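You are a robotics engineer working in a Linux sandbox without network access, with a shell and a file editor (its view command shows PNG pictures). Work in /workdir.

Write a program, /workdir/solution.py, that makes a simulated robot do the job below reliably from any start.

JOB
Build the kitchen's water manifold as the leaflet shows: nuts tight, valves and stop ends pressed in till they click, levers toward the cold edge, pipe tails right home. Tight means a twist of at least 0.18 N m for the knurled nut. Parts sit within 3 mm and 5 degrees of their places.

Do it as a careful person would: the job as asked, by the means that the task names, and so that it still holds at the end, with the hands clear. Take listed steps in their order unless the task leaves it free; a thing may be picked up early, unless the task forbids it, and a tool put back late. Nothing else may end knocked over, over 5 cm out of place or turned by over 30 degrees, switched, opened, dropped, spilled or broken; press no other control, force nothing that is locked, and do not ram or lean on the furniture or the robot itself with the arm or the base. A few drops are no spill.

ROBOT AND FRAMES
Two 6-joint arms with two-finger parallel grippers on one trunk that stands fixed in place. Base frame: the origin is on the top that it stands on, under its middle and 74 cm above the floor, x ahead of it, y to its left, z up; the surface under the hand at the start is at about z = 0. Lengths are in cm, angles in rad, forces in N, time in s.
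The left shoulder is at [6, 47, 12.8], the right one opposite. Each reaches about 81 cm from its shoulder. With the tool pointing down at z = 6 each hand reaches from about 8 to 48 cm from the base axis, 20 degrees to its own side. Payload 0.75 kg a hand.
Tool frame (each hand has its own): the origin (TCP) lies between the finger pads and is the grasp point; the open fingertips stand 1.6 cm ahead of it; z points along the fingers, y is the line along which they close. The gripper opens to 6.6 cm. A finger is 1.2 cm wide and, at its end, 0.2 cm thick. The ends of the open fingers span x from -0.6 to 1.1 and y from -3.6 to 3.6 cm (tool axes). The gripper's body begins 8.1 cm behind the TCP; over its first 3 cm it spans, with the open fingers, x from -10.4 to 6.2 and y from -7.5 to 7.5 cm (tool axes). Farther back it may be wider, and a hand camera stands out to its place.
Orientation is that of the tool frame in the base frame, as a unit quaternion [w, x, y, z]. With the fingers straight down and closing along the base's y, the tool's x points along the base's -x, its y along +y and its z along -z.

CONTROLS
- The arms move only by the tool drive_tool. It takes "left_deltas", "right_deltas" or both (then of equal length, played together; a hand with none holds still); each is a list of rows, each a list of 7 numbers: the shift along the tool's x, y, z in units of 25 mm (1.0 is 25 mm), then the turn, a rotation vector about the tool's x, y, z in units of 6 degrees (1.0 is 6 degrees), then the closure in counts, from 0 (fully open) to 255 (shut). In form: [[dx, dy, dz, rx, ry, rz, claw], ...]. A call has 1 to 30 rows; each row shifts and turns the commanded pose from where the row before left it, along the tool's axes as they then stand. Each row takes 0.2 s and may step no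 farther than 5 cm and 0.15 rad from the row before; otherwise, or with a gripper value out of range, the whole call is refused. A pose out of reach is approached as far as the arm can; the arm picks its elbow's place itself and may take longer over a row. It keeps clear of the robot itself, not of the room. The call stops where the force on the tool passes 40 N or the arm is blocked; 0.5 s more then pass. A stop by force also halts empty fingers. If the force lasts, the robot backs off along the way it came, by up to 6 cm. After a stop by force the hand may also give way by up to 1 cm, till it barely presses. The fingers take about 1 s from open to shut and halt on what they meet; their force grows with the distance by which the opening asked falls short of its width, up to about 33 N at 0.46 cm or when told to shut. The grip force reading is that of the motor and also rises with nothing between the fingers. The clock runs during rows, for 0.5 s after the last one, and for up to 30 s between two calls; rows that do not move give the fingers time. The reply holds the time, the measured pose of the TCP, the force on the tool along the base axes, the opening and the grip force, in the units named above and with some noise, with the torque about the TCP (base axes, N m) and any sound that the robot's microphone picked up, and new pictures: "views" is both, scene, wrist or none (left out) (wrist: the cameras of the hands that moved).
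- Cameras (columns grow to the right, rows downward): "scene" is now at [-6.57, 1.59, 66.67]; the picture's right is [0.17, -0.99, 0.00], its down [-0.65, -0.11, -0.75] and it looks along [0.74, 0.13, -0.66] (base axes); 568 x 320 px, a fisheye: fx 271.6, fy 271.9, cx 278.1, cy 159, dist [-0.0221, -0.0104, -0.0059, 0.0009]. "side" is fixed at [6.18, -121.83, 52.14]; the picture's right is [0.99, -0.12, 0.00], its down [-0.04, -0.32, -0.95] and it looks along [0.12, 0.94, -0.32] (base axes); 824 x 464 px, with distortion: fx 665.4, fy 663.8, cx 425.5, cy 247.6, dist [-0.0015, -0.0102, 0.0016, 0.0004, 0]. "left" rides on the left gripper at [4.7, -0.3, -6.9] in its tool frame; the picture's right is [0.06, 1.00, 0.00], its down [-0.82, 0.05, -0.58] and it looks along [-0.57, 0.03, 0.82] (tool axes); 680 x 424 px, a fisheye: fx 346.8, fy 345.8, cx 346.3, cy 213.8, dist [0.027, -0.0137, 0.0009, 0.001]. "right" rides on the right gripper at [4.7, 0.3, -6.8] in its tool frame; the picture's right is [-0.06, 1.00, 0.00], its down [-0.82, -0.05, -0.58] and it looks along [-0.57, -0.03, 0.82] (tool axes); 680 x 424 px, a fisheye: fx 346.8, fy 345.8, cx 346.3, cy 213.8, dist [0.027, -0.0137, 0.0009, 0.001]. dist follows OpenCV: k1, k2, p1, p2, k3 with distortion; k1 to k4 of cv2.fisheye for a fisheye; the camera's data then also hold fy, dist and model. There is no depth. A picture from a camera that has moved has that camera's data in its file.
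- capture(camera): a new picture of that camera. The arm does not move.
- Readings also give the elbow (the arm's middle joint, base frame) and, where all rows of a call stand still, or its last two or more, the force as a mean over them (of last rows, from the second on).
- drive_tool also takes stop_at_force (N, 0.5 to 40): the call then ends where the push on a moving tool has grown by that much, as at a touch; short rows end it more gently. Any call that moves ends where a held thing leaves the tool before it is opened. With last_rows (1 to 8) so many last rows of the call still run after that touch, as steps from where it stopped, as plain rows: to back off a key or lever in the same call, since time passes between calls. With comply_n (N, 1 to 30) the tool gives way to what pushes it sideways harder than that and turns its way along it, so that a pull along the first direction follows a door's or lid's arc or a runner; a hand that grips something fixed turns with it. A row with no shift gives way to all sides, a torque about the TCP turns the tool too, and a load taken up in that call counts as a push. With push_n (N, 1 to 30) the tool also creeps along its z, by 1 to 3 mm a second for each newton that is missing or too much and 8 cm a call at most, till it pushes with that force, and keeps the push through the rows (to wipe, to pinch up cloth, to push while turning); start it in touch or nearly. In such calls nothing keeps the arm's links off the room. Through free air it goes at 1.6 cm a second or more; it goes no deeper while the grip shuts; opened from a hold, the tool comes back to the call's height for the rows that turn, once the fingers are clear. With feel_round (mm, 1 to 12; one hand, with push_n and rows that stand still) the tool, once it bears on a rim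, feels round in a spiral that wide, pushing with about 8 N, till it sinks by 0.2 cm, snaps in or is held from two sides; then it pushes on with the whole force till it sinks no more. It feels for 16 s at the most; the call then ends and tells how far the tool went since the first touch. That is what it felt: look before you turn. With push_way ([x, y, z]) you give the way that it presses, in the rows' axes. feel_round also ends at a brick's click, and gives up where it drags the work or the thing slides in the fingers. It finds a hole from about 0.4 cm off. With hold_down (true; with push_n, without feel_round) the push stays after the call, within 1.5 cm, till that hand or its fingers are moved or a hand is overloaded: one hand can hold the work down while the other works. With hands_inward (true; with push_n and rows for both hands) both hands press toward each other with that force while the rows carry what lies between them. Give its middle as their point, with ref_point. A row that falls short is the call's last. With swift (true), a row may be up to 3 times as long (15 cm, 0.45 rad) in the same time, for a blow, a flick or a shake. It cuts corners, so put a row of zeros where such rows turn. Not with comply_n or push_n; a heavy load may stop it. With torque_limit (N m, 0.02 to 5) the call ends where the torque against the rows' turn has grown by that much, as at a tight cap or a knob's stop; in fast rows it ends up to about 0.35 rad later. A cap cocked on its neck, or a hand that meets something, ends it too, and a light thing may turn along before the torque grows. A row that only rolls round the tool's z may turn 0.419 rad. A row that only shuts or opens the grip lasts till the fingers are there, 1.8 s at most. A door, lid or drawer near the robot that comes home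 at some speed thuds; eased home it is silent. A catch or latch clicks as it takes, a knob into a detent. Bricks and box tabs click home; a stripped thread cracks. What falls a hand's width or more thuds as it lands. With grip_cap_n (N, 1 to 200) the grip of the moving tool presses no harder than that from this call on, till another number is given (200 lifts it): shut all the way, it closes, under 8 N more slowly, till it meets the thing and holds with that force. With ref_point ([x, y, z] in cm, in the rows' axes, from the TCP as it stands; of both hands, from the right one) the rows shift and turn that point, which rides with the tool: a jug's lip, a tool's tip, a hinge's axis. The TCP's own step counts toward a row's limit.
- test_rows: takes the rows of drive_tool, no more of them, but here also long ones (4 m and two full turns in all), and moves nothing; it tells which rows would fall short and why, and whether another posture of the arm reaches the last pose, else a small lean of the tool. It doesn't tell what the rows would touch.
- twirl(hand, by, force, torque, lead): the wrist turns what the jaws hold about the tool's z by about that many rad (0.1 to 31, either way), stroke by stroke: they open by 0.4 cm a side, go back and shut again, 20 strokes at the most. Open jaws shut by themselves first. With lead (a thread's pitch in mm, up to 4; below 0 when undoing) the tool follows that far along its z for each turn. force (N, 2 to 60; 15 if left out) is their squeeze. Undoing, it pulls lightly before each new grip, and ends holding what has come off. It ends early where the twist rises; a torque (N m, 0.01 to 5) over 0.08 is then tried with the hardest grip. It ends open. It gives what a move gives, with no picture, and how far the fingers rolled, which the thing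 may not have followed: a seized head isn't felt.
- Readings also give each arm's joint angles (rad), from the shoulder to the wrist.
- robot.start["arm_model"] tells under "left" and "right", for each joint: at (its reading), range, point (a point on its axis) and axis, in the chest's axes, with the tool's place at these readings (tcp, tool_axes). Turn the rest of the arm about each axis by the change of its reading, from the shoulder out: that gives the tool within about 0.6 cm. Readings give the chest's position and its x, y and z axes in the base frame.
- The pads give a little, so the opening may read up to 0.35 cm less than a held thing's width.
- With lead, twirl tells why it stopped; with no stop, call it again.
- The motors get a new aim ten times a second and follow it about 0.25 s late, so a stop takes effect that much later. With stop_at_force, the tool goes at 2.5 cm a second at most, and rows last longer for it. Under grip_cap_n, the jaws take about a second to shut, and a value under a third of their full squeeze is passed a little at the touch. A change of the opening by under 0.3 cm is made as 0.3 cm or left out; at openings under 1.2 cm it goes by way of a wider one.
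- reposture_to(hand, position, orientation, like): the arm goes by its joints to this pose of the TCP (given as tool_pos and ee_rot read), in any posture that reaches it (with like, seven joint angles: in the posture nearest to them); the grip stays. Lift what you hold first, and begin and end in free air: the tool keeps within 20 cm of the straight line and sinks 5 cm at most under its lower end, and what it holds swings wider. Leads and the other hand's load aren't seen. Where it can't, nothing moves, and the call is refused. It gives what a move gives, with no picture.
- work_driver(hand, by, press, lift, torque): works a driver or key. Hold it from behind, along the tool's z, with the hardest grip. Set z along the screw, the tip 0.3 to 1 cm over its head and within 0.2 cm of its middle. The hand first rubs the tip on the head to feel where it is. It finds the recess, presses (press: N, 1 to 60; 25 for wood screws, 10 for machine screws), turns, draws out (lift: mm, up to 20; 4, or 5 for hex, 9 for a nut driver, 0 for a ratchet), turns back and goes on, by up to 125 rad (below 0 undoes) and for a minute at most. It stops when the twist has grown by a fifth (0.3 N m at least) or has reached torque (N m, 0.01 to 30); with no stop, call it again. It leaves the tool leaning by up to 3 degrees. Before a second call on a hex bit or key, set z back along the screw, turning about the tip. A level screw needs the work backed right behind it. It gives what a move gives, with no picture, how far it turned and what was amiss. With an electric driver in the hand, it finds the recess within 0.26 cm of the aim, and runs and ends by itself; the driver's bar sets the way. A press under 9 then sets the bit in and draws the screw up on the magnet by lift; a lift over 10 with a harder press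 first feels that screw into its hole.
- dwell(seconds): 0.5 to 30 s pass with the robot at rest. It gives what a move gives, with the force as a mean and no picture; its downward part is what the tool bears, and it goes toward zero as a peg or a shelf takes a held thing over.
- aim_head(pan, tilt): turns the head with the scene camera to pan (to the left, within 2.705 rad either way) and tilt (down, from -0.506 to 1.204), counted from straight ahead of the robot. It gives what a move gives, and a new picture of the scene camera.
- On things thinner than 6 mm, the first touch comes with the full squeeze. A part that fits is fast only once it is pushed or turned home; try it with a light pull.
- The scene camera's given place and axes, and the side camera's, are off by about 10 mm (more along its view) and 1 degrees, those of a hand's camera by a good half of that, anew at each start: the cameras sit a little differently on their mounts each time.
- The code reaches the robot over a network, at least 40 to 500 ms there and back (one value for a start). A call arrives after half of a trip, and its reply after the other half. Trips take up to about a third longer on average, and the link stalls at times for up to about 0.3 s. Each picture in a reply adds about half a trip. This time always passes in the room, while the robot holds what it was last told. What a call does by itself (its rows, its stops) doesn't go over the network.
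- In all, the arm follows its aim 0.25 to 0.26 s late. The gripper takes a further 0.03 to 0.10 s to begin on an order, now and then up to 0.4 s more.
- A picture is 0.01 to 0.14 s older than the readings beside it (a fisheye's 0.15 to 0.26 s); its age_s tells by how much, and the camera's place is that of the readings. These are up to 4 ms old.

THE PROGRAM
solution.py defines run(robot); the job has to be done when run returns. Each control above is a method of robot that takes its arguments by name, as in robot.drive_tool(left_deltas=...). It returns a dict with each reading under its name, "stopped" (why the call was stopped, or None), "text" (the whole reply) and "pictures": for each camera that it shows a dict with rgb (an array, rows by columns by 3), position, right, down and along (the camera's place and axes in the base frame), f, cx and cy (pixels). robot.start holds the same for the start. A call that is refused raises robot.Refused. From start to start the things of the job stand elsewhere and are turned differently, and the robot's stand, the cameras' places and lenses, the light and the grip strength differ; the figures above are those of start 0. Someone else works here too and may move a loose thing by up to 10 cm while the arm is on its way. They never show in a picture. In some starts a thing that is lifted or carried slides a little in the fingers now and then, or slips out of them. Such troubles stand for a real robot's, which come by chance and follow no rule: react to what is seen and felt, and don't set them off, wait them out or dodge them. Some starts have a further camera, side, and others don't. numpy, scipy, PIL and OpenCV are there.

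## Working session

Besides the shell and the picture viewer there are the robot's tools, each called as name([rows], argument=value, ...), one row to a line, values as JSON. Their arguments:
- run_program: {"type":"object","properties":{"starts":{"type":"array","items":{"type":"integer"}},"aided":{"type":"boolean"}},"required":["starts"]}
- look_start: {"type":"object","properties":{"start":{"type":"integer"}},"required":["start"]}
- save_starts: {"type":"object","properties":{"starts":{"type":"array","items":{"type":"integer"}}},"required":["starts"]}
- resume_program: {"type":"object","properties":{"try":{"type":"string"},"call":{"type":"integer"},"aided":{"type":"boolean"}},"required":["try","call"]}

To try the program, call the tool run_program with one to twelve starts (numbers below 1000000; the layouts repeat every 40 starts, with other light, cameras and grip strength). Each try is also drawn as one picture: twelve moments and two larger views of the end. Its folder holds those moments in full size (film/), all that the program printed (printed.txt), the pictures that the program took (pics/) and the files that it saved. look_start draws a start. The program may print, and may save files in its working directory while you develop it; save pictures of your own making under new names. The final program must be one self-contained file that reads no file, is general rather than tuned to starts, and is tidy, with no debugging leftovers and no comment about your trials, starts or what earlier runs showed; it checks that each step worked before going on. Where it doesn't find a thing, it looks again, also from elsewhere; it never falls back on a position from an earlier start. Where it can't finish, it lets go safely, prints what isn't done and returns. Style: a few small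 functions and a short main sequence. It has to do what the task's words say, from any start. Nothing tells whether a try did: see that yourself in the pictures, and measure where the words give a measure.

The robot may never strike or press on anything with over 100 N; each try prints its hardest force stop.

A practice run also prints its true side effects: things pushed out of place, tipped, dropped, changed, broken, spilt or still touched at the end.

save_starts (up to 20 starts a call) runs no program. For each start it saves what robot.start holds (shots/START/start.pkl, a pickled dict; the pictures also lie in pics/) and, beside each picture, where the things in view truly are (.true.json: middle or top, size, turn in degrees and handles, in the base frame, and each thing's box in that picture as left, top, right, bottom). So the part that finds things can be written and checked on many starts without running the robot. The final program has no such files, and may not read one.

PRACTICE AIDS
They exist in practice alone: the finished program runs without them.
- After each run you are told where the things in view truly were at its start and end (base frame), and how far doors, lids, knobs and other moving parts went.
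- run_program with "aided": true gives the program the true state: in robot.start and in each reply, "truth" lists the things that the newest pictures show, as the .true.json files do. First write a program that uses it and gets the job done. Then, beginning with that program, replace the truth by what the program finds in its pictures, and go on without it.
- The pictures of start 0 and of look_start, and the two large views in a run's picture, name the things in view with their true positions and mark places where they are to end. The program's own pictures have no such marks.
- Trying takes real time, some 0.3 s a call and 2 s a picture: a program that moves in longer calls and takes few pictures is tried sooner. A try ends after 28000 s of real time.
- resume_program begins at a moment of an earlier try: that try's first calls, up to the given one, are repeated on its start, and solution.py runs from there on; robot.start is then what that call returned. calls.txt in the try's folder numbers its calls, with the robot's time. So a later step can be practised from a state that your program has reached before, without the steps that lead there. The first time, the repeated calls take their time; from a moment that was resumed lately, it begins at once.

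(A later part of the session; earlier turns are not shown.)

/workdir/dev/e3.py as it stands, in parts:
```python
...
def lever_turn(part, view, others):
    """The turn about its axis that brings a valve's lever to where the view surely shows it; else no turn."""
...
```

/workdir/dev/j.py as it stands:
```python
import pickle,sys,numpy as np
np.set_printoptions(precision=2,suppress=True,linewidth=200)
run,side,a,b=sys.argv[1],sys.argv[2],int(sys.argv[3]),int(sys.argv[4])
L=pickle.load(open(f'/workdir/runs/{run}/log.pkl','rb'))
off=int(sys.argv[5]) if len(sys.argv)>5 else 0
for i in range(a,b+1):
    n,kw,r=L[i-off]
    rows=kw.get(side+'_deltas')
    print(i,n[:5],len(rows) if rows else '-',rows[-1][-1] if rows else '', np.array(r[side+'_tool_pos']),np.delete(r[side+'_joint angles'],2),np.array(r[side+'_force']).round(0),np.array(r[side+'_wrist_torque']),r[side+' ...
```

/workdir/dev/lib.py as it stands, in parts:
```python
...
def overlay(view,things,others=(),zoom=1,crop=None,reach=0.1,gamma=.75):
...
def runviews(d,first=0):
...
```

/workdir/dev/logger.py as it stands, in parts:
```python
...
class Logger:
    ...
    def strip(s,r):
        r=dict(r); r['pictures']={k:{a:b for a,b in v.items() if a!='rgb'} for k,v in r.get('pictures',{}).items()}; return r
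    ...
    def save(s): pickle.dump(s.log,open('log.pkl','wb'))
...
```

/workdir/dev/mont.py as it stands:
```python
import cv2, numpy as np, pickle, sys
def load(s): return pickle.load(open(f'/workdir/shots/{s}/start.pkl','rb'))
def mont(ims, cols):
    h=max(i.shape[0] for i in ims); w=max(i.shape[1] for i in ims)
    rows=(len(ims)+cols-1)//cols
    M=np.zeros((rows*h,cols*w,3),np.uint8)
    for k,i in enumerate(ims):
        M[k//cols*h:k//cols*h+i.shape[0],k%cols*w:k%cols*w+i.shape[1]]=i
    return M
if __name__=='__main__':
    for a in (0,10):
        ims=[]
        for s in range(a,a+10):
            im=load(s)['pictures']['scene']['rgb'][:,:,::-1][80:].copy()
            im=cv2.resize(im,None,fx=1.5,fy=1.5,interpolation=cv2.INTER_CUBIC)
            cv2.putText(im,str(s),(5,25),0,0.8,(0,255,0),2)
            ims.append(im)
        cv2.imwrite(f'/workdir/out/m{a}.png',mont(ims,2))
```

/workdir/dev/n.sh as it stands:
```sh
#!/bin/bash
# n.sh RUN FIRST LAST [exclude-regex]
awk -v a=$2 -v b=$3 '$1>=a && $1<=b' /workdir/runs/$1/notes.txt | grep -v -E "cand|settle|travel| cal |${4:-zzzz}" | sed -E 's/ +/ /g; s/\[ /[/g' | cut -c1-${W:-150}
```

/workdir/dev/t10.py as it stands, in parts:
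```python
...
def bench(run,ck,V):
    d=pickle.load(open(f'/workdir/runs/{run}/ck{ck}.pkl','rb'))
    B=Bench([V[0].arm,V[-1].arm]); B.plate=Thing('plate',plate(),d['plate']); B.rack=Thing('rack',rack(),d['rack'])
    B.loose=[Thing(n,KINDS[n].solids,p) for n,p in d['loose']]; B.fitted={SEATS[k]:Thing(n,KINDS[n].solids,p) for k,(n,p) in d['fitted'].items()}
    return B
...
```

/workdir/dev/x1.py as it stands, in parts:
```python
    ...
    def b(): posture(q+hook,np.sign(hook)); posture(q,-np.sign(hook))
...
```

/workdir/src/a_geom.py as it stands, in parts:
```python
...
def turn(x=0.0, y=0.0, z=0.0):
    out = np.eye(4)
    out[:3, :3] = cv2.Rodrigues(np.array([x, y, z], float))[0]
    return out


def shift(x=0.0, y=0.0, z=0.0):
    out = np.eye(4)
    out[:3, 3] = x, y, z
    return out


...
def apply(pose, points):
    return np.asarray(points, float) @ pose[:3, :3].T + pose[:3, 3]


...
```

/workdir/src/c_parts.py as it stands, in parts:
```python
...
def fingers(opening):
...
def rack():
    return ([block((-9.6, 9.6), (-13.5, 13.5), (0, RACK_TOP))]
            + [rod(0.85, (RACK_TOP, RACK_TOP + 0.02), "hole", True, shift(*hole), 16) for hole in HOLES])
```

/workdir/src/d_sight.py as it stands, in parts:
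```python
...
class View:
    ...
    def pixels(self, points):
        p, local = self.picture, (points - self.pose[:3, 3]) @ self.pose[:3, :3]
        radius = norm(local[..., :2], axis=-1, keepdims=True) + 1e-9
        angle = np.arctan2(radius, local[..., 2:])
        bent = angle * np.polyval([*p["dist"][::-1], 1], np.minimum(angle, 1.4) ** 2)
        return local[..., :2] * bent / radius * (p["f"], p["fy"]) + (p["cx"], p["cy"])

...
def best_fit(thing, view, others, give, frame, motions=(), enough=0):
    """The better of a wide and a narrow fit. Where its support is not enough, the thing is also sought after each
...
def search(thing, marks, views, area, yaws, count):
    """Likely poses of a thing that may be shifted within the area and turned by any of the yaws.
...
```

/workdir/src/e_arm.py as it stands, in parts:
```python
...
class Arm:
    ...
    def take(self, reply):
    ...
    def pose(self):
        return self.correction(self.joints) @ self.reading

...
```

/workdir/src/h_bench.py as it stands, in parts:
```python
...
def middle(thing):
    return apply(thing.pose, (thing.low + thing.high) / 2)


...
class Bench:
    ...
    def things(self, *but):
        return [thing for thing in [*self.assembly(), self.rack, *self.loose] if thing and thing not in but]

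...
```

```bash
cd /workdir/dev; W=150 ./n.sh 028_start97 680 735; python3 j.py 028_start97 right 684 694; grep -E "cand blue" ../runs/028_start97/notes.txt | awk '$1==731 || $1<70' | cut -c1-100
```

```text
682 locate plate 0.69 823 [-0.07 -0.03 0.12 -0.06 0.01 -0.01] [-0.06 0.01]
682 lever 0.3 0.0
682 RESULT blue valve -2.4 -4.0 0.69 97 [0.05 0.35 -0.07 0.15 0.06 0.16]
682 cold edge 1 [0. 0. 0.] 0.0
685 locate plate 0.75 1151 [0.34 -0.13 -0.01 0.07 0.05 0.01] [0.07 0.04]
685 lever 0.62 0.17
685 RESULT blue valve -2.4 -4.0 0.72 133 [-0.19 0.66 0.28 0.09 -0.05 0.32]
685 checkpoint 11 t=1520 cpu=160
685 plan blue valve 10.14 right lean True True False
689 spot blue valve 0.79 150 [0.04 -0.12 -0.36 -0.02 -0. -0.08]
693 STOP stopped in row 5 (right hand): the force on the tool passed its limit at 47 N (the readings are from after the stop); the commanded pose is n
693 MISHAP the right arm stopped in row 5 (right hand): the force on the tool passed its limit at 47 N (the readings are from after the stop); the com
693 checkpoint 11 t=1542 cpu=162
731 SURVEY missing {}
731 checkpoint 11 t=1624 cpu=179
731 MISHAP no blue valve is to be had
731 checkpoint 11 t=1624 cpu=179
684 drive 11 116 [23.85 -3.11 15.91] [ 1.25  0.34  1.34 -0.16  1.36  1.17] [ 4. 14.  2.] [-0.2   0.11 -0.06] 3.6 
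685 drive 2 0 [23.8  -3.16 15.91] [ 1.25  0.34  1.35 -0.16  1.36  1.18] [ 5. 12.  2.] [-0.13  0.12 -0.01] 6.61 
686 drive 2 58 [23.73 -3.18 15.96] [ 1.25  0.34  1.35 -0.16  1.36  1.18] [ 2.  7. -1.] [-0.01 -0.06 -0.04] 5.09 
687 repos -  [23.73 -3.18 15.98] [ 1.25  0.34  1.35 -0.16  1.36  1.18] [ 3.  6. -1.] [ 0.08 -0.09  0.01] 5.09 
688 drive 30 58 [ 22.68 -51.78  10.5 ] [-0.36 -0.28  2.33  0.07  1.43 -1.61] [-6.  3. -2.] [-0.06 -0.21 -0.07] 5.09 
689 drive 6 58 [ 22.29 -56.96   9.79] [-0.61 -0.17  2.27  0.06  1.44 -1.98] [-5.  5. -1.] [-0.05 -0.09 -0.03] 5.09 
690 drive 2 116 [ 22.32 -56.99   9.81] [-0.61 -0.17  2.27  0.06  1.44 -1.98] [-4.  3. -0.] [-0.08  0.03 -0.05] 3.6 
691 drive 6 116 [ 20.19 -54.74   3.95] [-0.59 -0.12  2.47  0.08  1.19 -1.99] [-1. -1.  4.] [0.02 0.21 0.02] 3.6 
692 drive 9 116 [ 20.52 -54.81   4.01] [-0.59 -0.12  2.46  0.08  1.19 -1.98] [ 0. -1. -7.] [-0.16 -0.17  0.09] 3.6 
693 drive 5 116 [ 19.94 -54.56   2.61] [-0.6  -0.1   2.5   0.09  1.13 -2.01] [-1. -2.  9.] [-0.13 -0.31 -0.12] 3.53 stopped in row 5 (right hand): the force on the tool passed 
694 repos -  [ 19.89 -54.57   2.68] [-0.6  -0.1   2.5   0.09  1.13 -2.01] [ 0. -2. -2.] [-0.09 -0.19 -0.04] 3.28 
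60    cand blue valve 0.81 215 [ 30.63 -26.76   4.29] 1.0
60    cand blue valve 0.77 188 [ 30.54 -32.06   4.33] 1.0
60    cand blue valve 0.66 138 [ 20.01 -51.76   1.1 ] 0.01
731    cand blue valve 0.73 137 [ 19.97 -51.81   1.07] 0.0
731    cand blue valve 0.54 136 [ 19.79 -52.6    1.09] 0.01
```

```bash
cd /workdir/dev; W=150 ./n.sh 028_start88 795 990; python3 j.py 028_start88 right 800 808;  python3 j.py 028_start88 right 847 853
```

```text
798 locate plate 0.7 614 [0.03 0.14 0.1 -0.01 -0.01 0. ] [-0.01 -0.01]
798 lever 0.56 -0.21
798 RESULT red valve 2.4 4.0 0.83 112 [0.2 1.3 -0.93 0.07 -0.16 0.33]
798 cold edge 1 [0. -0.25 0. ] 0.25
801 locate plate 0.72 704 [-0.12 0.13 -0.17 0. -0.05 -0.05] [0. -0.04]
801 lever 0.52 0.01
801 RESULT red valve 2.4 4.0 0.74 120 [0.31 1.45 -0.49 0.04 -0.09 0.23]
801 checkpoint 11 t=1630 cpu=181
801 plan blue valve 11.85 right lean True True False
804 spot blue valve 0.83 119 [-0.4 0.03 -0.31 -0.13 -0.02 0.06]
804 lever 0.64 15.38
807 STOP stopped in row 5 (right hand): the force on the tool passed its limit at 50 N (the readings are from after the stop); the commanded pose is n
807 MISHAP the right arm stopped in row 5 (right hand): the force on the tool passed its limit at 50 N (the readings are from after the stop); the com
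807 checkpoint 11 t=1648 cpu=183
845 SURVEY missing {}
845 checkpoint 11 t=1722 cpu=199
845 plan blue valve 5.67 right lean 26.35 [22. 0. 22.] True
848 spot blue valve 0.81 123 [-0.05 0.16 0.12 -0.16 -0.02 0.04]
852 STOP stopped in row 1 (right hand): the force on the tool passed its limit at 42 N (the readings are from after the stop); the commanded pose is n
852 MISHAP the right arm stopped in row 1 (right hand): the force on the tool passed its limit at 42 N (the readings are from after the stop); the com
852 checkpoint 11 t=1747 cpu=200
890 SURVEY missing {}
890 checkpoint 11 t=1829 cpu=217
890 plan blue valve 6.88 right lean 26.35 [22. 0. 22.] True
893 spot blue valve 0.83 123 [0.01 -0.32 -0.7 -0.09 -0. 0.04]
899 gripped 2.96 [-0.43 0.04 -0.58 0.04 0.23 -0.14] [-0.95 -0.05 -0.07 0. 0.49 -0.13]
900 MISHAP the fingers missed the blue valve
900 checkpoint 11 t=1865 cpu=219
937 SURVEY missing {}
937 checkpoint 11 t=1946 cpu=238
937 plan blue valve 7.45 right lean 44.34 [22. 0. 22.] True
940 spot blue valve 0.8 112 [-0.33 -0.15 -0.32 -0.23 -0. 0.14]
940 lever 0.72 13.72
945 gripped 2.24 [-0.55 -0.07 0.27 -0.02 -0.02 -0.84] [-0.3 0.22 0.12 0.02 -0.02 -0.78]
946 STOP stopped in row 4 (right hand): the held thing left the tool; the commanded pose is now the measured one [21.89 -38.9 4.5 ]
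946 MISHAP the blue valve slipped out of the fingers
946 checkpoint 11 t=1978 cpu=240
984 SURVEY missing {}
984 checkpoint 11 t=2057 cpu=262
984 MISHAP no blue valve is to be had
984 checkpoint 11 t=2057 cpu=262
800 drive 8 114 [28.    2.96 16.2 ] [1.15 0.48 1.14 0.01 1.25 1.23] [ 8. 16.  4.] [-0.31  0.05  0.02] 3.64 
801 drive 2 0 [27.98  2.93 16.19] [1.15 0.47 1.15 0.01 1.24 1.23] [ 5. 12.  1.] [-0.01 -0.01 -0.01] 6.6 
802 drive 2 58 [27.99  2.87 16.25] [1.15 0.47 1.15 0.01 1.23 1.23] [ 6. 15.  2.] [-0.19  0.08  0.05] 5.1 
803 repos -  [27.99  2.87 16.26] [1.15 0.47 1.15 0.01 1.23 1.23] [4. 8. 0.] [-0.18  0.03 -0.01] 5.1 
804 drive 27 58 [ 23.96 -42.58  10.14] [-0.24 -0.28  2.42  0.45  1.38 -0.38] [1. 2. 2.] [-0.19 -0.2  -0.1 ] 5.1 
805 drive 2 116 [ 23.93 -42.65  10.1 ] [-0.24 -0.28  2.42  0.45  1.38 -0.39] [0. 0. 3.] [-0.12 -0.12 -0.05] 3.6 
806 drive 6 116 [ 22.67 -40.59   4.29] [-0.34 -0.04  2.58  0.67  1.22 -0.77] [ 2. -0.  6.] [0.16 0.19 0.12] 3.6 
807 drive 5 116 [ 22.65 -39.5    2.94] [-0.29  0.    2.61  0.72  1.15 -0.8 ] [-2. -3.  9.] [-0.44 -0.07 -0.02] 3.54 stopped in row 5 (right hand): the force on the tool passed 
808 repos -  [ 22.65 -39.49   2.97] [-0.3   0.    2.61  0.72  1.15 -0.8 ] [ 3.  2. -1.] [-0.23 -0.14 -0.08] 3.57 
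847 repos -  [ 34.06 -52.16  27.2 ] [-0.22 -0.23  1.68  0.05  1.7  -0.13] [ 1. -1.  4.] [-0.04  0.26  0.04] 5.1 
848 drive 12 58 [ 23.68 -40.08  10.8 ] [ 0.08 -0.33  2.37  0.29  1.35  0.05] [ 0. -0.  6.] [-0.04  0.27  0.12] 5.1 
849 drive 2 116 [ 23.65 -40.05  10.75] [ 0.08 -0.33  2.37  0.29  1.34  0.05] [ 1. -2.  4.] [0.   0.26 0.1 ] 3.6 
850 drive 6 116 [ 21.9  -38.82   4.91] [ 0.15 -0.24  2.53  0.33  1.09  0.04] [ 1. -1.  6.] [-0.02  0.23  0.07] 3.6 
851 drive 5 116 [ 21.99 -38.38   2.71] [ 0.17 -0.17  2.57  0.36  0.98 -0.  ] [-1. -8. 32.] [0.51 0.68 0.3 ] 3.57 
852 drive 1 116 [ 21.99 -38.37   2.74] [ 0.17 -0.18  2.57  0.36  0.99  0.  ] [ 1. -2.  7.] [ 0.22 -0.12 -0.04] 3.57 stopped in row 1 (right hand): the force on the tool passed 
853 repos -  [ 21.99 -38.37   2.75] [ 0.17 -0.18  2.57  0.36  0.99  0.  ] [ 0. -1.  6.] [ 0.19 -0.15 -0.07] 3.57 
```

```bash
cd /workdir/dev; cat t6.py; python3 t6.py 028_start97 0.9 689; cp ../out/a.png ../out/b.png;  python3 t6.py 028_start88 0.9 804 848 893 940; python3 -c "
import cv2,numpy as np
a=cv2.imread('/workdir/out/a.png'); b=cv2.imread('/workdir/out/b.png'); print(a.shape,b.shape)"
```

```text
from lib import *
V,cal,log=runviews(sys.argv[1],0); calls=[int(a) for a in sys.argv[3:]]; f=float(sys.argv[2])
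V=[v for v in V if v.call in calls]
ims=[cv2.resize(v.rgb[:,:,::-1].astype(np.uint8),None,fx=f,fy=f,interpolation=cv2.INTER_AREA) for v in V]
for v,im in zip(V,ims): cv2.putText(im,str(v.call),(5,20),0,.6,(0,255,0),2)
save(ims,3 if f<.8 else 2)
(764, 1224, 3) (382, 1224, 3)
```

View /workdir/out/a.png

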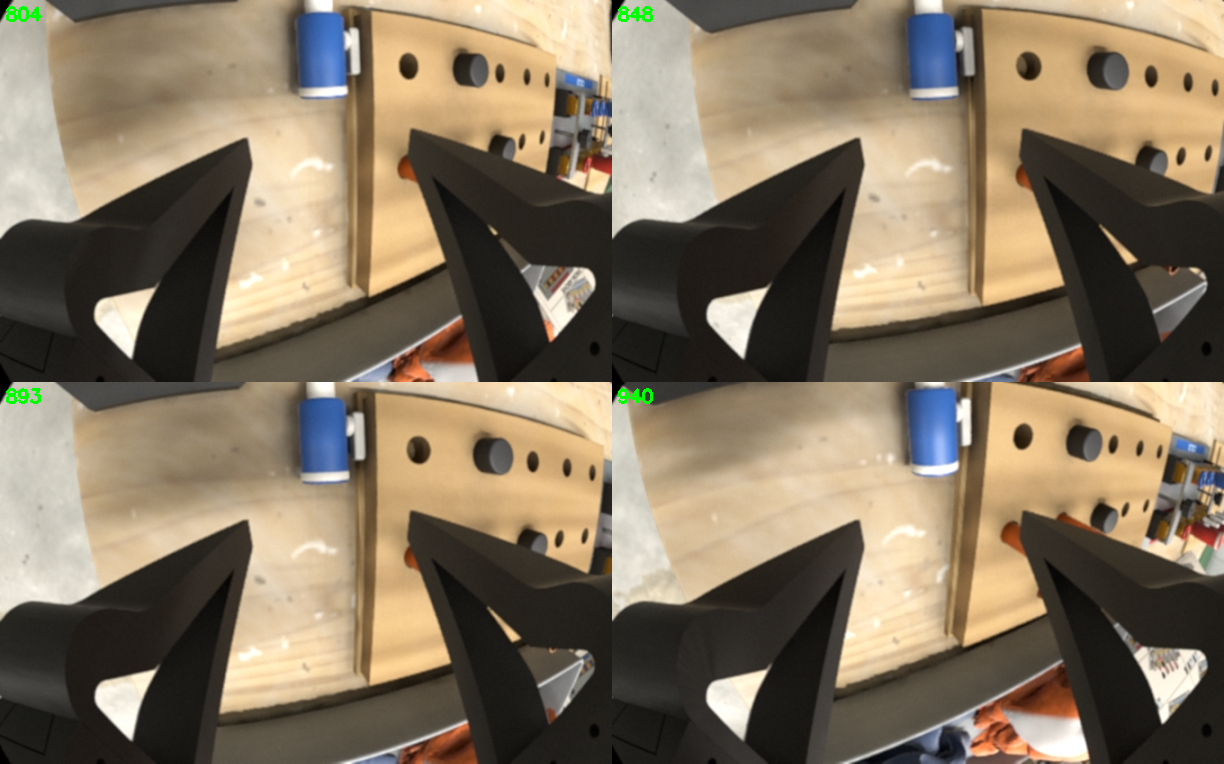

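View /workdir/out/b.png

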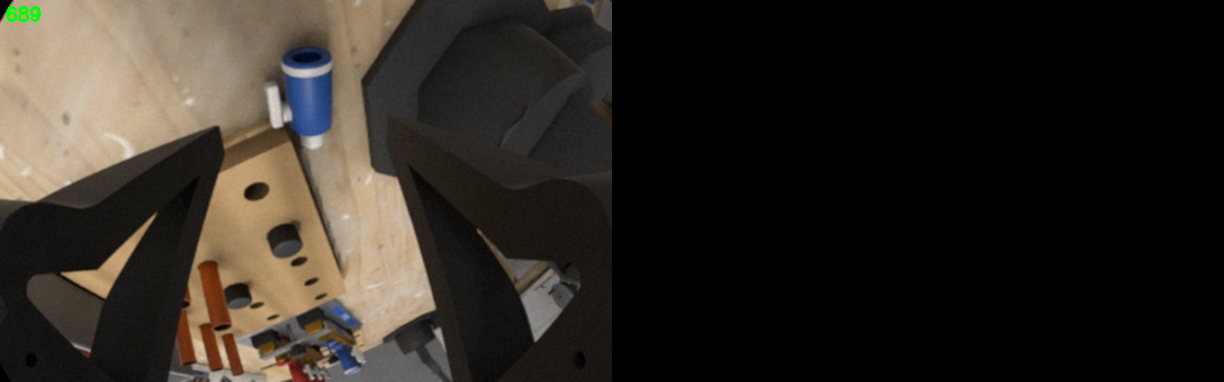

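```bash
cd /workdir/dev; cat > t35.py <<'E'
from t10 import *
# t35.py RUN ck view_call stop_call ... : finger ends at a later call drawn in the view
ims=[]
for spec in sys.argv[1:]:
    run,ck,vc,sc=spec.split(','); V,cal,log=runviews(run,int(vc)-1); v=V[0]; B=bench(run,int(ck),V); a=v.arm
    a.take(log[int(sc)][2]); T=a.pose; print(spec,'tool',T[:3,3],'z axis',T[:3,2],'y',T[:3,1],a.opening)
    part=min(B.loose,key=lambda t:norm(middle(t)-T[:3,3])); s=best_fit(part,v,B.things(part),(0.03,0.03,0.2,0.6,0.6,0.12),shift(*middle(part)))
    s.pose=s.pose@lever_turn(s,v,B.things(part)); print(' part',s.pose[:3,3],s.pose[:3,2],'tcp in part',(inv(s.pose)@T)[:3,3])
    Z=4; im=overlay(v,[s],B.things(part),Z)
    for f in fingers(a.opening)[::2]:
        P=apply(T,f.corners); print(' tip in part',apply(inv(s.pose),P[:2]).round(2).tolist(),'z',P[:2,2])
        cv2.polylines(im,[cv2.convexHull((v.pixels(P)*Z).astype(np.int32))],True,(0,0,255),1)
        cv2.polylines(im,[cv2.convexHull((v.pixels(P[:4])*Z).astype(np.int32))],True,(0,255,255),2)
    R=apply(B.rack.pose,[(x,y,z) for z in(2.5,0) for x,y in((-9.6,-13.5),(9.6,-13.5),(9.6,13.5),(-9.6,13.5),(-9.6,-13.5))])
    for i in (0,1,2,3,5,6,7,8): cv2.polylines(im,[(v.pixels(np.linspace(R[i],R[i+1],30))*Z).astype(np.int32)],False,(255,255,0),1)
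    c=v.pixels(middle(s))*Z; ims.append(cv2.getRectSubPix(im,(600,600),(float(c[0]),max(300.,float(c[1])))))
save(ims,2)
E
python3 t35.py 028_start97,685,689,693 028_start88,801,804,807 028_start88,845,848,851 028_start88,937,940,945
```

```text
028_start97,685,689,693 tool [ 19.78 -54.02   3.08] z axis [-0.27  0.32 -0.91] y [-0.93  0.17  0.33] 3.53
 part [ 20.05 -48.72   1.17] [-0.18 -0.98  0.01] tcp in part [ 2.   -0.01  5.27]
 tip in part [[0.19, 1.71, 5.75], [0.47, 1.71, 4.75]] z [1.97 2.23]
 tip in part [[0.22, -1.76, 5.73], [0.5, -1.76, 4.74]] z [0.82 1.08]
028_start88,801,804,807 tool [ 21.78 -39.52   2.57] z axis [-0.24  0.65 -0.72] y [-0.02  0.74  0.67] 3.54
  lever 0.6397236059486482 15.384449287655176
 part [ 15.77 -38.53   1.25] [1.   0.   0.03] tcp in part [1.06 1.07 6.05]
 tip in part [[1.39, -1.08, 4.75], [1.19, -1.27, 5.74]] z [2.74 2.57]
 tip in part [[-1.08, 1.37, 4.72], [-1.28, 1.18, 5.72]] z [0.4  0.23]
028_start88,845,848,851 tool [ 21.75 -38.64   2.49] z axis [-0.25  0.2  -0.95] y [-0.03  0.98  0.22] 3.57
 part [ 15.74 -38.58   1.27] [1.   0.01 0.02] tcp in part [1.01 0.48 6.03]
 tip in part [[0.78, -1.67, 4.69], [0.55, -1.82, 5.68]] z [1.58 1.33]
 tip in part [[-1.02, 1.34, 4.73], [-1.24, 1.19, 5.73]] z [0.81 0.57]
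028_start88,937,940,945 tool [ 21.65 -38.52   2.71] z axis [-0.05  0.65 -0.76] y [-0.06  0.76  0.65] 2.24
  lever 0.7240728482419063 13.723161104431904
 part [ 15.81 -37.87   1.39] [1.   0.08 0.01] tcp in part [1.17 1.21 5.78]
 tip in part [[0.82, -0.7, 4.85], [0.82, -0.7, 5.88]] z [2.2 2.2]
 tip in part [[-0.73, 0.84, 4.84], [-0.73, 0.84, 5.87]] z [0.78 0.79]
```

View /workdir/out/a.png

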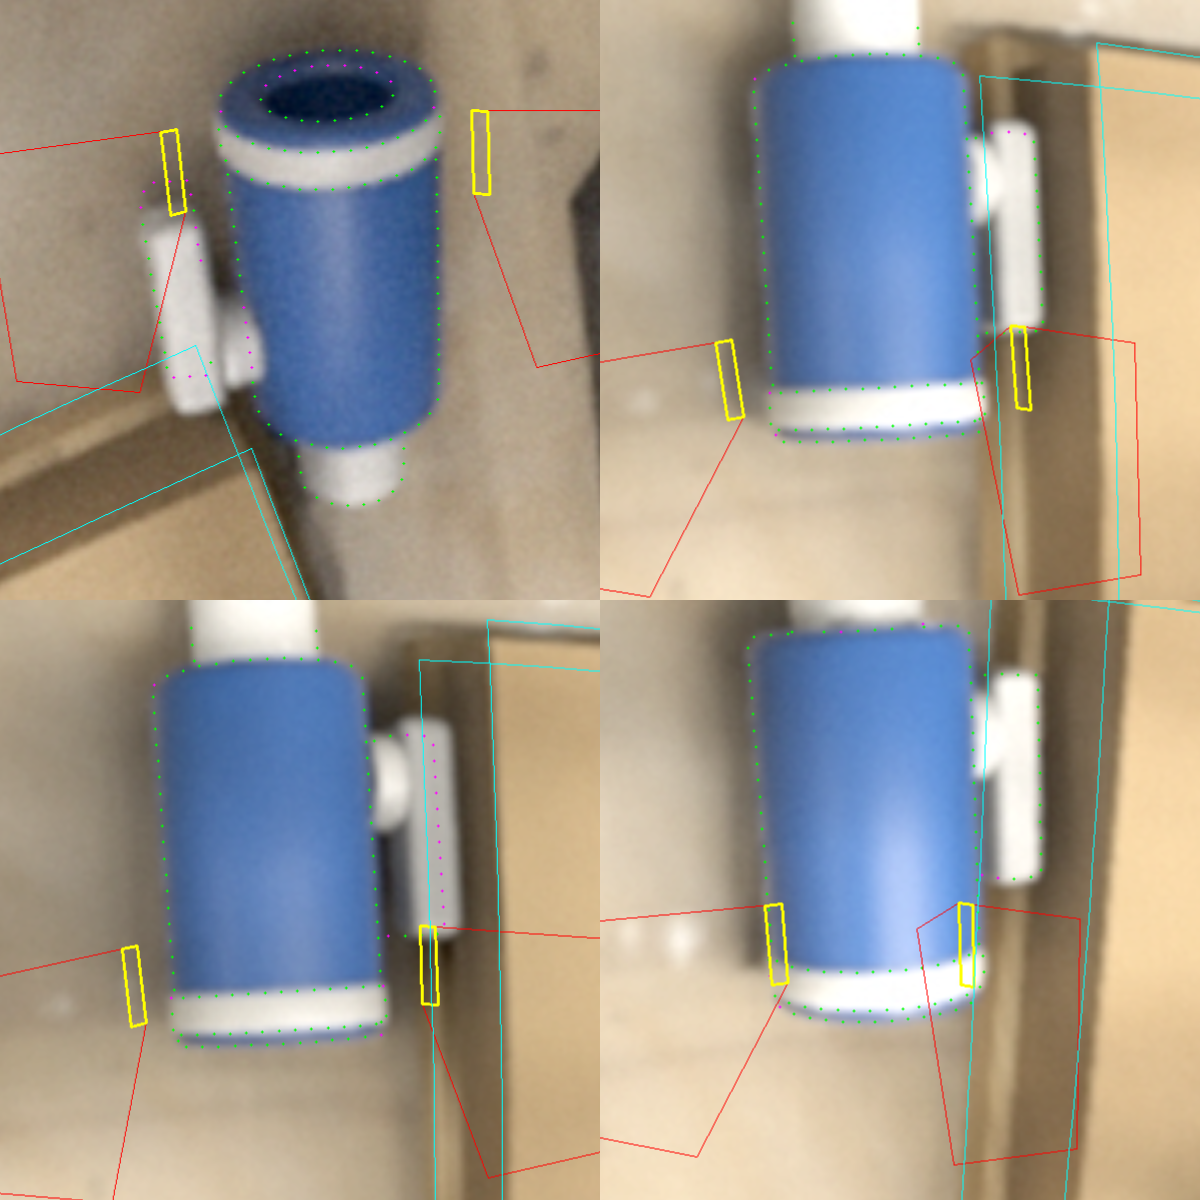

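```bash
cd /workdir/dev; W=140 ./n.sh 028_start100 549 690 "checkpoint|lever" | awk '!/lower/ || (NR%1==0)' | cut -c1-125 | head -120
```

```text
549 locate plate 0.56 662 [-0.01 0.06 0.06 -0.05 0.01 -0.05] [-0.05 0.01]
549 RESULT red valve 2.4 4.0 0.77 126 [0.26 0.51 1.47 0.02 -0.15 0.02]
549 plan red valve 0.67 right lean 8.54 [28.54 7.03 4.33] False
554 spot red valve 0.93 102 [-0.73 -0.18 -1.77 0.24 -0.06 0.05]
558 gripped 2.52 [-0.11 0.21 0.47 0.1 -0.02 0.05] [-0.22 0.26 0.46 0.1 -0.01 0.13]
561 held 0.73 188 [0.3 3.98 0.19 -0.07 -0.07 0.68]
561 MISHAP the red valve has slid in the fingers
565 plan red valve 2.75 right lean 4.24 [38.4 -37.8 1.2] False
568 held 0.71 199 [0.05 -0.05 0.35 -0.08 0.03 0.04]
568 locate rack 0.21 37 [0. -0.01 0.95 -0.02 -0.09 0.02] [-0. -0.]
568 MISHAP the rack is not where it was
572 plan red valve 3.03 right lean 4.29 [38.4 -37.8 1.2] False
574 held 0.77 199 [-0.01 0.26 -0.04 0.06 0. 0.02]
574 locate rack 0.35 52 [-0.02 0. 0.72 -0.37 -0.1 0.03] [-0. -0.01]
574 mouth 0.06 26 [0.18 0.01 -0. ]
576 held 0.73 193 [-0.1 -0.04 0.15 -0.01 -0.04 -0.03]
576 locate rack 0.73 66 [-0.04 0.01 0.17 -0.03 0.01 0.03] [-0.02 0. ]
576 mouth 0.27 10 [0.18 0.05 -0. ]
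580 lower 0.0 [-0.05 0.07 -0.11 -0.02 -0.05 1.3 ] [1.4 0. 3.6] 
581 lower 0.0 [-0.14 -0.74 0.14 0.29 0.1 1.18] [0.4 0.7 19. ] 
582 lower 8.0 [-0.04 -0.73 0.3 0.31 0.1 1.18] [0.2 1.1 16.9] 
585 held 0.73 196 [0.44 -3.54 0.13 0.02 0.02 -0.01]
585 locate rack 0.62 72 [-0.01 0.01 0.08 -0.01 -0.01 -0.02] [-0. -0.]
585 mouth 0.3 15 [0.2 -0.1 0. ]
589 lower 0.0 [-0.2 0.24 -0.66 -0.04 -0. 1.55] [1.3 -0.3 3.9] 
590 lower 0.0 [-0.01 0.01 -0.29 0.08 -0.02 1.22] [0.7 -1.6 10.9] 
591 lower 0.0 [0.24 -0.43 -0.56 0.26 0.07 1.22] [0.6 -0.7 19. ] 
594 held 0.72 192 [-0.03 -4.15 -0.28 0.02 -0.02 -0.05]
594 locate rack 0.67 70 [-0.02 0.01 0.02 -0.01 0. 0. ] [-0. 0.]
594 mouth 0.17 13 [-0.13 0.07 0. ]
596 lower 0.0 [0.04 0.09 -0.17 -0.07 0.06 1.34] [0.3 0.5 4.4] 
597 lower 0.0 [0.07 -0.45 -0.48 0.18 0.09 1.25] [-0.4 0. 17.8] 
600 held 0.74 196 [-0.09 -2.35 0.57 0.02 0.01 -0.01]
600 locate rack 0.74 56 [0.01 -0. -0.01 -0.02 -0.01 -0.05] [-0.01 -0. ]
600 mouth 0.0 6 [0. 0. -0.]
602 lower 0.0 [0.01 -0.06 -0.22 0.13 -0.09 1.35] [-0.2 -0.4 8.7] 
603 lower 0.0 [0.31 -0.69 -0.78 0.34 0.04 1.31] [-1.9 -0.9 18. ] 
606 held 0.74 190 [-0.06 -3.29 0.22 0.01 -0.02 0. ]
606 locate rack 0.72 60 [-0.02 0.02 0.06 0.02 0.02 -0.01] [0.01 0.01]
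606 mouth 0.0 6 [0. 0. -0.]
609 lower 0.0 [-0.01 0.25 -0.51 -0.05 -0.08 1.35] [2.2 -0.7 7.4] 
610 lower 0.0 [0.15 -0.52 -0.78 0.29 -0.01 1.29] [1.2 -1.8 18.4] 
613 held 0.69 181 [-0.16 -4.47 0.45 0.03 -0.01 -0.1 ]
613 locate rack 0.71 54 [-0.02 0.02 0.03 -0.02 -0.07 -0. ] [-0.01 -0.02]
613 mouth 0.14 9 [0.06 0.05 -0. ]
618 lower 0.0 [0.06 -0.04 0.28 0.16 0.07 1.47] [1.9 0.2 5.6] 
619 lower 0.0 [0.37 -0.67 -0.22 0.34 0.14 1.41] [1.6 -0.8 18.9] 
621 MISHAP the red valve does not go in
625 plan red valve 1.07 right lean 22.33 [28.54 7.03 4.33] False
628 held 0.56 178 [0.16 0.01 0.33 0.11 0.01 -0.02]
628 locate plate 0.66 677 [-0.62 -0.35 -0.42 0.04 0.03 -0.02] [0.04 0.03]
630 held 0.67 172 [0.18 -0.39 0.16 0.01 -0.01 0.02]
630 locate plate 0.64 741 [-0.45 -0.31 -0.12 0.04 0.02 0.02] [0.04 0.02]
634 lower 0.0 [-0.04 0.05 0.11 -0. -0.14 1.62] [3.9 15.3 1.4] 
635 lower 0.0 [0.65 -0.4 -0.02 0.11 0.05 1.46] [1.3 1.3 4.7] 
636 lower 0.0 [0.67 -0.37 -0.16 0.11 0.04 1.47] [1.7 4.8 8.1] 
637 lower 8.0 [1.02 -0.38 -0. 0.14 0.12 1.43] [3.9 13.5 14. ] 
640 held 0.72 161 [-0.07 -0.12 -0. 0.13 0.01 -0.04]
640 locate plate 0.66 781 [-0.21 -0.13 0.01 0.02 0.02 0.05] [0.02 0.02]
642 lower 0.0 [0.19 0.22 -0.14 -0.05 -0.09 1.86] [1.6 5.5 3.6] 
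643 lower 0.0 [0.44 0.2 -0.16 -0.06 0.01 1.62] [1.4 4.4 3.7] 
644 lower 0.0 [0.61 0.12 -0.14 -0.06 0.06 1.53] [0.2 3.5 5.5] 
645 lower 0.0 [0.89 -0.27 -0.15 0.1 0.2 1.49] [2.6 10.5 12.4] 
648 held 0.75 164 [0.04 -0.75 0.16 0.02 -0.02 -0.03]
648 locate plate 0.65 745 [0.03 -0.03 -0.04 -0.02 -0.01 -0.03] [-0.01 -0.01]
654 lower 0.0 [0.62 -0.05 -0.32 0.1 -0.04 1.55] [2.1 10.7 9. ] 
655 lower 0.0 [0.98 -0.25 -0.42 0.17 0.03 1.57] [0.2 3.3 10.1] 
656 lower 8.0 [1.01 -0.24 -0.64 0.21 0.03 1.56] [3.1 12.6 14.2] 
659 held 0.69 161 [0.04 -0.61 0.01 0.06 0.01 0.06]
659 locate plate 0.66 774 [-0.18 -0.04 0.13 0.03 -0.01 -0.08] [0.03 -0.01]
665 lower 0.0 [0.36 0.04 0. -0.06 -0. 1.69] [2.1 7.3 1.7] 
666 lower 0.0 [0.39 -0.07 0.08 -0.03 0.04 1.54] [-0.4 -2.6 1.6] 
667 lower 0.0 [0.41 -0.02 -0.19 -0. 0.04 1.42] [0.5 3. 4.2] 
668 lower 0.0 [0.4 -0.06 -0.05 -0.03 0.02 1.32] [0.5 2.6 4.9] 
669 lower 0.0 [0.39 -0.06 -0.07 -0.05 0.05 1.21] [1.3 2.3 4.7] 
670 lower 0.0 [0.23 0.01 -0.12 -0.02 0.07 1.07] [0.7 2.8 3.5] 
671 lower 0.0 [0.24 0.03 -0.25 -0.03 0.03 0.91] [0.1 3.2 3. ] 
672 lower 0.0 [0.37 -0.07 -0.03 -0.03 0.1 0.68] [-0.6 3.3 3.8] 
673 lower 0.0 [0.4 0.02 0.21 -0.14 0.08 0.45] [-0.1 4.1 4.6] 
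674 lower 0.0 [0.25 -0.29 0.26 -0.13 0.08 0.43] [-0.7 6.7 12.2] 
675 poke 16.0 [-0.12 0.07 0.43] [1.4 2.9 16.1] False held
676 poke 19.0 [-0.11 0.05 0.43] [2.3 4.7 16.6] False held
677 poke 22.0 [-0.1 0.03 0.43] [3.8 10.3 21.8] False held
678 poke 25.0 [-0.13 -0.05 0.39] [1.3 2.1 19.6] False held
679 poke 28.0 [-0.14 -0.08 0.37] [1.3 2. 22.9] False held
680 poke 31.0 [-0.15 -0.12 0.39] [4.1 11.9 29.9] False held
684 locate plate 0.66 756 [0.22 0.02 0.07 -0.08 0.05 0.02] [-0.07 0.05]
684 MISHAP the red valve is not in its seat
```

```bash
cd /workdir/dev; python3 t6.py 028_start100 0.62 554 561 576 606 630 659 684 690 693 2>&1 | tail -3; W=140 ./n.sh 028_start100 684 700 | head
```

```text
684 locate plate 0.66 756 [0.22 0.02 0.07 -0.08 0.05 0.02] [-0.07 0.05]
684 MISHAP the red valve is not in its seat
684 checkpoint 7 t=1624 cpu=227
```

View /workdir/out/a.png

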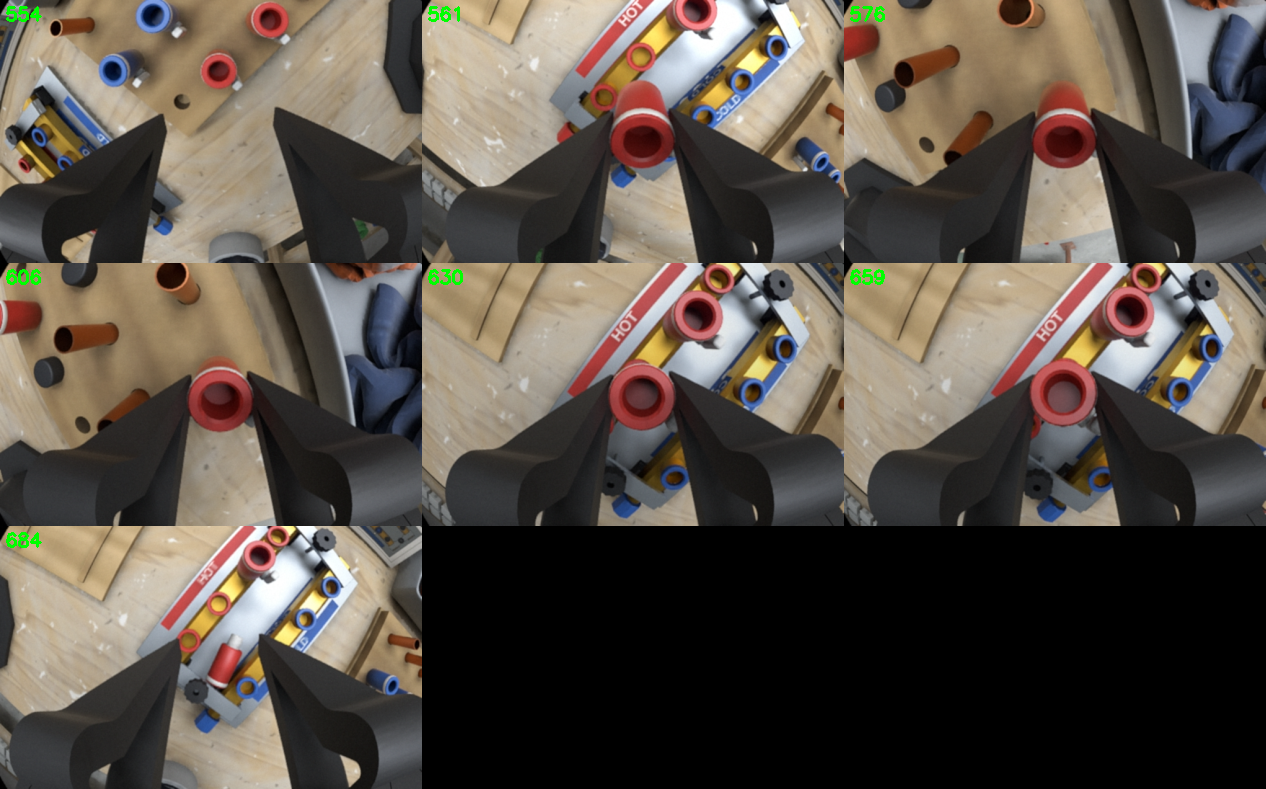

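```bash
cd /workdir/dev; cat > t36.py <<'E'
from lib import *
import re
def P(r,side):
    w,x,y,z=r[side+'_ee_rot']; return shift(*r[side+'_tool_pos'])@turn(*Rotation.from_quat([x,y,z,w]).as_rotvec())
rows=[]
for d in sorted(glob.glob('/workdir/runs/%s*'%sys.argv[1])):
    L=pickle.load(open(d+'/log.pkl','rb')); cur=None; sinks=[]
    def flush():
        if cur and sinks and ('valve' in cur[1] or cur[1] in('pipe','stop end')): rows.append((d[-3:].strip('t'),cur,[s for s in sinks]))
    prev=''
    for l in open(d+'/notes.txt'):
        m=re.match(r'(\d+) plan (.*?) ([\d.]+) (left|right) lean (\S+) (.*) (True|False)',l)
        if m:
            flush(); sinks=[]; z=m[6].strip('[] ').split(); cur=(int(m[1]),m[2],m[4],m[5],'rack' if z[-1]!='True' and float(z[-1])<2 else 'seat')
        elif ' lower ' in l:
            v=np.array(re.search(r'\[(.*?)\]',l)[1].split(),float); n=int(l.split()[0])
            if ' lower ' not in prev: sinks.append([])
            sinks[-1].append((n,v))
        elif 'RESULT' in l or 'MISHAP' in l: flush(); cur=None
        prev=l
    flush()
for kind in ('valve','stop end','pipe'):
  for where in ('seat','rack'):
    R=[r for r in rows if kind in r[1][1] and r[1][4]==where]
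    if R: print(kind,where,len(R),'tries',np.bincount([len(r[2]) for r in R]))
for r in rows:
    if len(r[2])>2: print(r[0],r[1],' | '.join('%.2f,%.2f>%.2f,%.2f,%.2f'%(*s[0][1][3:5],*s[-1][1][3:]) for s in r[2]))
E
python3 t36.py 028 | cut -c1-260
```

```text
valve seat 79 tries [ 0 74  3  0  2]
valve rack 3 tries [0 2 0 0 0 0 1]
stop end seat 16 tries [ 0 16]
stop end rack 4 tries [0 4]
pipe seat 49 tries [ 0 41  5  1  0  1  1]
pipe rack 1 tries [0 1]
100 (572, 'red valve', 'right', '4.29', 'rack') -0.02,-0.05>0.31,0.10,1.18 | -0.04,-0.00>0.26,0.07,1.22 | -0.07,0.06>0.18,0.09,1.25 | 0.13,-0.09>0.34,0.04,1.31 | -0.05,-0.08>0.29,-0.01,1.29 | 0.16,0.07>0.34,0.14,1.41
100 (625, 'red valve', 'right', '22.33', 'seat') -0.00,-0.14>0.14,0.12,1.43 | -0.05,-0.09>0.10,0.20,1.49 | 0.10,-0.04>0.21,0.03,1.56 | -0.06,-0.00>-0.13,0.08,0.43
105 (1045, 'pipe', 'right', '7.67', 'seat') 0.01,0.21>-0.12,0.10,2.13 | 0.26,0.07>0.28,0.04,2.02 | 0.10,0.19>0.04,0.06,-0.05
105 (1126, 'pipe', 'right', '0.31', 'seat') -0.09,-0.06>-0.08,-0.12,2.05 | -0.17,0.23>-0.04,0.23,1.98 | -0.12,-0.11>-0.09,-0.13,2.11 | -0.06,0.11>0.19,0.16,2.00 | 0.07,0.17>0.15,0.03,0.02
81 (993, 'pipe', 'right', '24.84', 'seat') -0.04,0.05>0.06,0.02,2.20 | -0.23,-0.01>-0.44,0.24,2.01 | -0.03,0.09>0.01,0.27,2.03 | -0.15,-0.01>-0.30,0.11,2.10 | 0.04,-0.03>-0.04,0.15,1.88 | -0.05,-0.05>-0.05,0.19,2.08
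97 (552, 'blue valve', 'right', '0.75', 'seat') 0.05,0.02>0.05,0.08,1.32 | -0.01,-0.03>-0.03,0.05,1.37 | 0.13,0.09>-0.04,0.18,1.52 | 0.07,-0.01>0.10,0.22,0.69
```

```bash
cd /workdir; for s in 81 82 83 84 85 86 88 90 97 100 105 114; do grep -E " plan | held |gripped|MISHAP|lower|spot" runs/028_start$s/notes.txt | python3 -c "
import sys,re
first=False
for l in sys.stdin:
    if ' plan ' in l: plan=' '.join(l.split()[2:8])[:34]
    elif 'gripped' in l: first=True; g=l.split()[2]; k=0
    elif ' lower ' in l: k=1
    elif ' held ' in l and '[' in l and 'poke' not in l:
        v=[float(x) for x in re.search(r'\[(.*)\]',l)[1].split()]
        if (abs(v[1])>2.5 or abs(v[3])>.35 or abs(v[5])>.35) and not k: print($s,l.split()[0],plan,'first' if first else 'later',g,l.split()[2:4],v[1],v[3],v[5])
        first=False
"; done
```

```text
81 593 blue valve 0.41 left lean 0.55 first 2.44 ['0.82', '210'] -0.27 -0.13 0.4
81 773 stop end 1.42 right lean 16.35 first 2.22 ['0.9', '54'] -4.08 -0.02 0.07
81 810 stop end 0.53 left lean 7.39 first 2.22 ['0.84', '44'] -2.82 -0.13 0.22
82 749 red valve 2.5 left lean 46.65 first 1.36 ['0.68', '144'] 5.1 0.07 -0.08
82 824 blue valve 5.14 right lean 44.34 first 1.36 ['0.78', '118'] 3.02 -0.04 0.25
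82 874 stop end 1.95 right lean 15.91 first 2.23 ['0.93', '63'] -4.91 0.09 -0.14
83 364 nut 2.08 left lean 0.0 [20.44 first 2.35 ['0.55', '79'] 3.44 0.03 -0.13
83 636 red valve 1.41 right lean 16.12 first 2.51 ['0.67', '236'] -0.37 0.02 0.37
83 833 stop end 0.03 right lean 0.96 first 2.24 ['0.87', '50'] -3.05 -0.07 -0.06
83 862 stop end 0.02 right lean 0.63 first 2.24 ['0.82', '51'] -3.29 -0.01 -0.02
84 68 hot manifold 0.17 left lean 0.0 first 2.56 ['0.9', '263'] 3.86 -0.03 1.07
84 114 cold manifold 0.75 left lean 0.31 first 2.56 ['0.72', '259'] -1.36 0.05 0.49
84 568 red valve 0.04 right lean 0.6 first 2.44 ['0.78', '218'] -6.36 0.06 0.31
84 612 red valve 0.04 right lean 0.5 first 2.5 ['0.67', '229'] -1.26 -0.07 0.42
84 713 blue valve 0.09 right lean 0.14 first 2.46 ['0.67', '211'] 1.66 -0.12 0.41
84 839 blue valve 0.42 left lean 13.92 first 2.44 ['0.67', '198'] -0.34 0.86 0.15
85 816 blue valve 0.11 right lean 1.06 first 2.53 ['0.67', '254'] 4.16 -0.04 0.14
85 961 stop end 1.19 right lean 16.25 first 2.22 ['0.92', '57'] -4.02 -0.03 0.04
86 791 stop end 2.7 left lean 24.2 first 2.21 ['0.66', '57'] -4.02 -0.09 0.5
86 919 pipe 0.68 right lean 8.39 [32.22 first 1.35 ['0.63', '169'] -0.96 0.23 -0.36
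88 324 nut 0.04 left lean 0.19 [26.48 first 2.45 ['0.5', '69'] 2.74 -0.38 0.12
88 576 red valve 2.39 right lean 24.37 first 2.48 ['0.52', '233'] -2.81 0.16 0.27
88 742 red valve 4.07 left lean 46.65 first 2.35 ['0.66', '192'] -0.29 -0.39 -0.18
90 554 red valve 1.04 right lean 15.98 first 2.5 ['0.62', '208'] -0.8 0.52 1.05
90 863 stop end 0.02 right lean 0.37 first 2.24 ['0.9', '53'] -3.62 0.01 -0.1
90 898 stop end 0.09 right lean 0.77 first 2.24 ['0.68', '51'] -3.24 0.04 0.36
100 70 hot manifold 0.04 left lean 0.0 first 2.58 ['0.83', '260'] -1.16 0.03 0.38
100 177 cold manifold 0.88 left lean 8.38 first 2.58 ['0.82', '245'] 1.69 -0.02 0.49
100 561 red valve 0.67 right lean 8.54 first 2.52 ['0.73', '188'] 3.98 -0.07 0.68
114 70 cold manifold 9.76 left lean 24.0 first 2.58 ['0.86', '298'] 2.59 -0.15 0.09Traceback (most recent call last):
  File "<string>", line 10, in <module>
    if (abs(v[1])>2.5 or abs(v[3])>.35 or abs(v[5])>.35) and not k: print(88,l.split()[0],plan,'first' if first else 'later',g,l.split()[2:4],v[1],v[3],v[5])
                                                                                                                                                   ~^^^
IndexError: list index out of range
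Traceback (most recent call last):
  File "<string>", line 10, in <module>
    if (abs(v[1])>2.5 or abs(v[3])>.35 or abs(v[5])>.35) and not k: print(105,l.split()[0],plan,'first' if first else 'later',g,l.split()[2:4],v[1],v[3],v[5])
                                                                                                                                                    ~^^^
IndexError: list index out of range
Traceback (most recent call last):
  File "<string>", line 10, in <module>
    if (abs(v[1])>2.5 or abs(v[3])>.35 or abs(v[5])>.35) and not k: print(114,l.split()[0],plan,'first' if first else 'later',g,l.split()[2:4],v[1],v[3],v[5])
                             ~^^^
IndexError: list index out of range
```

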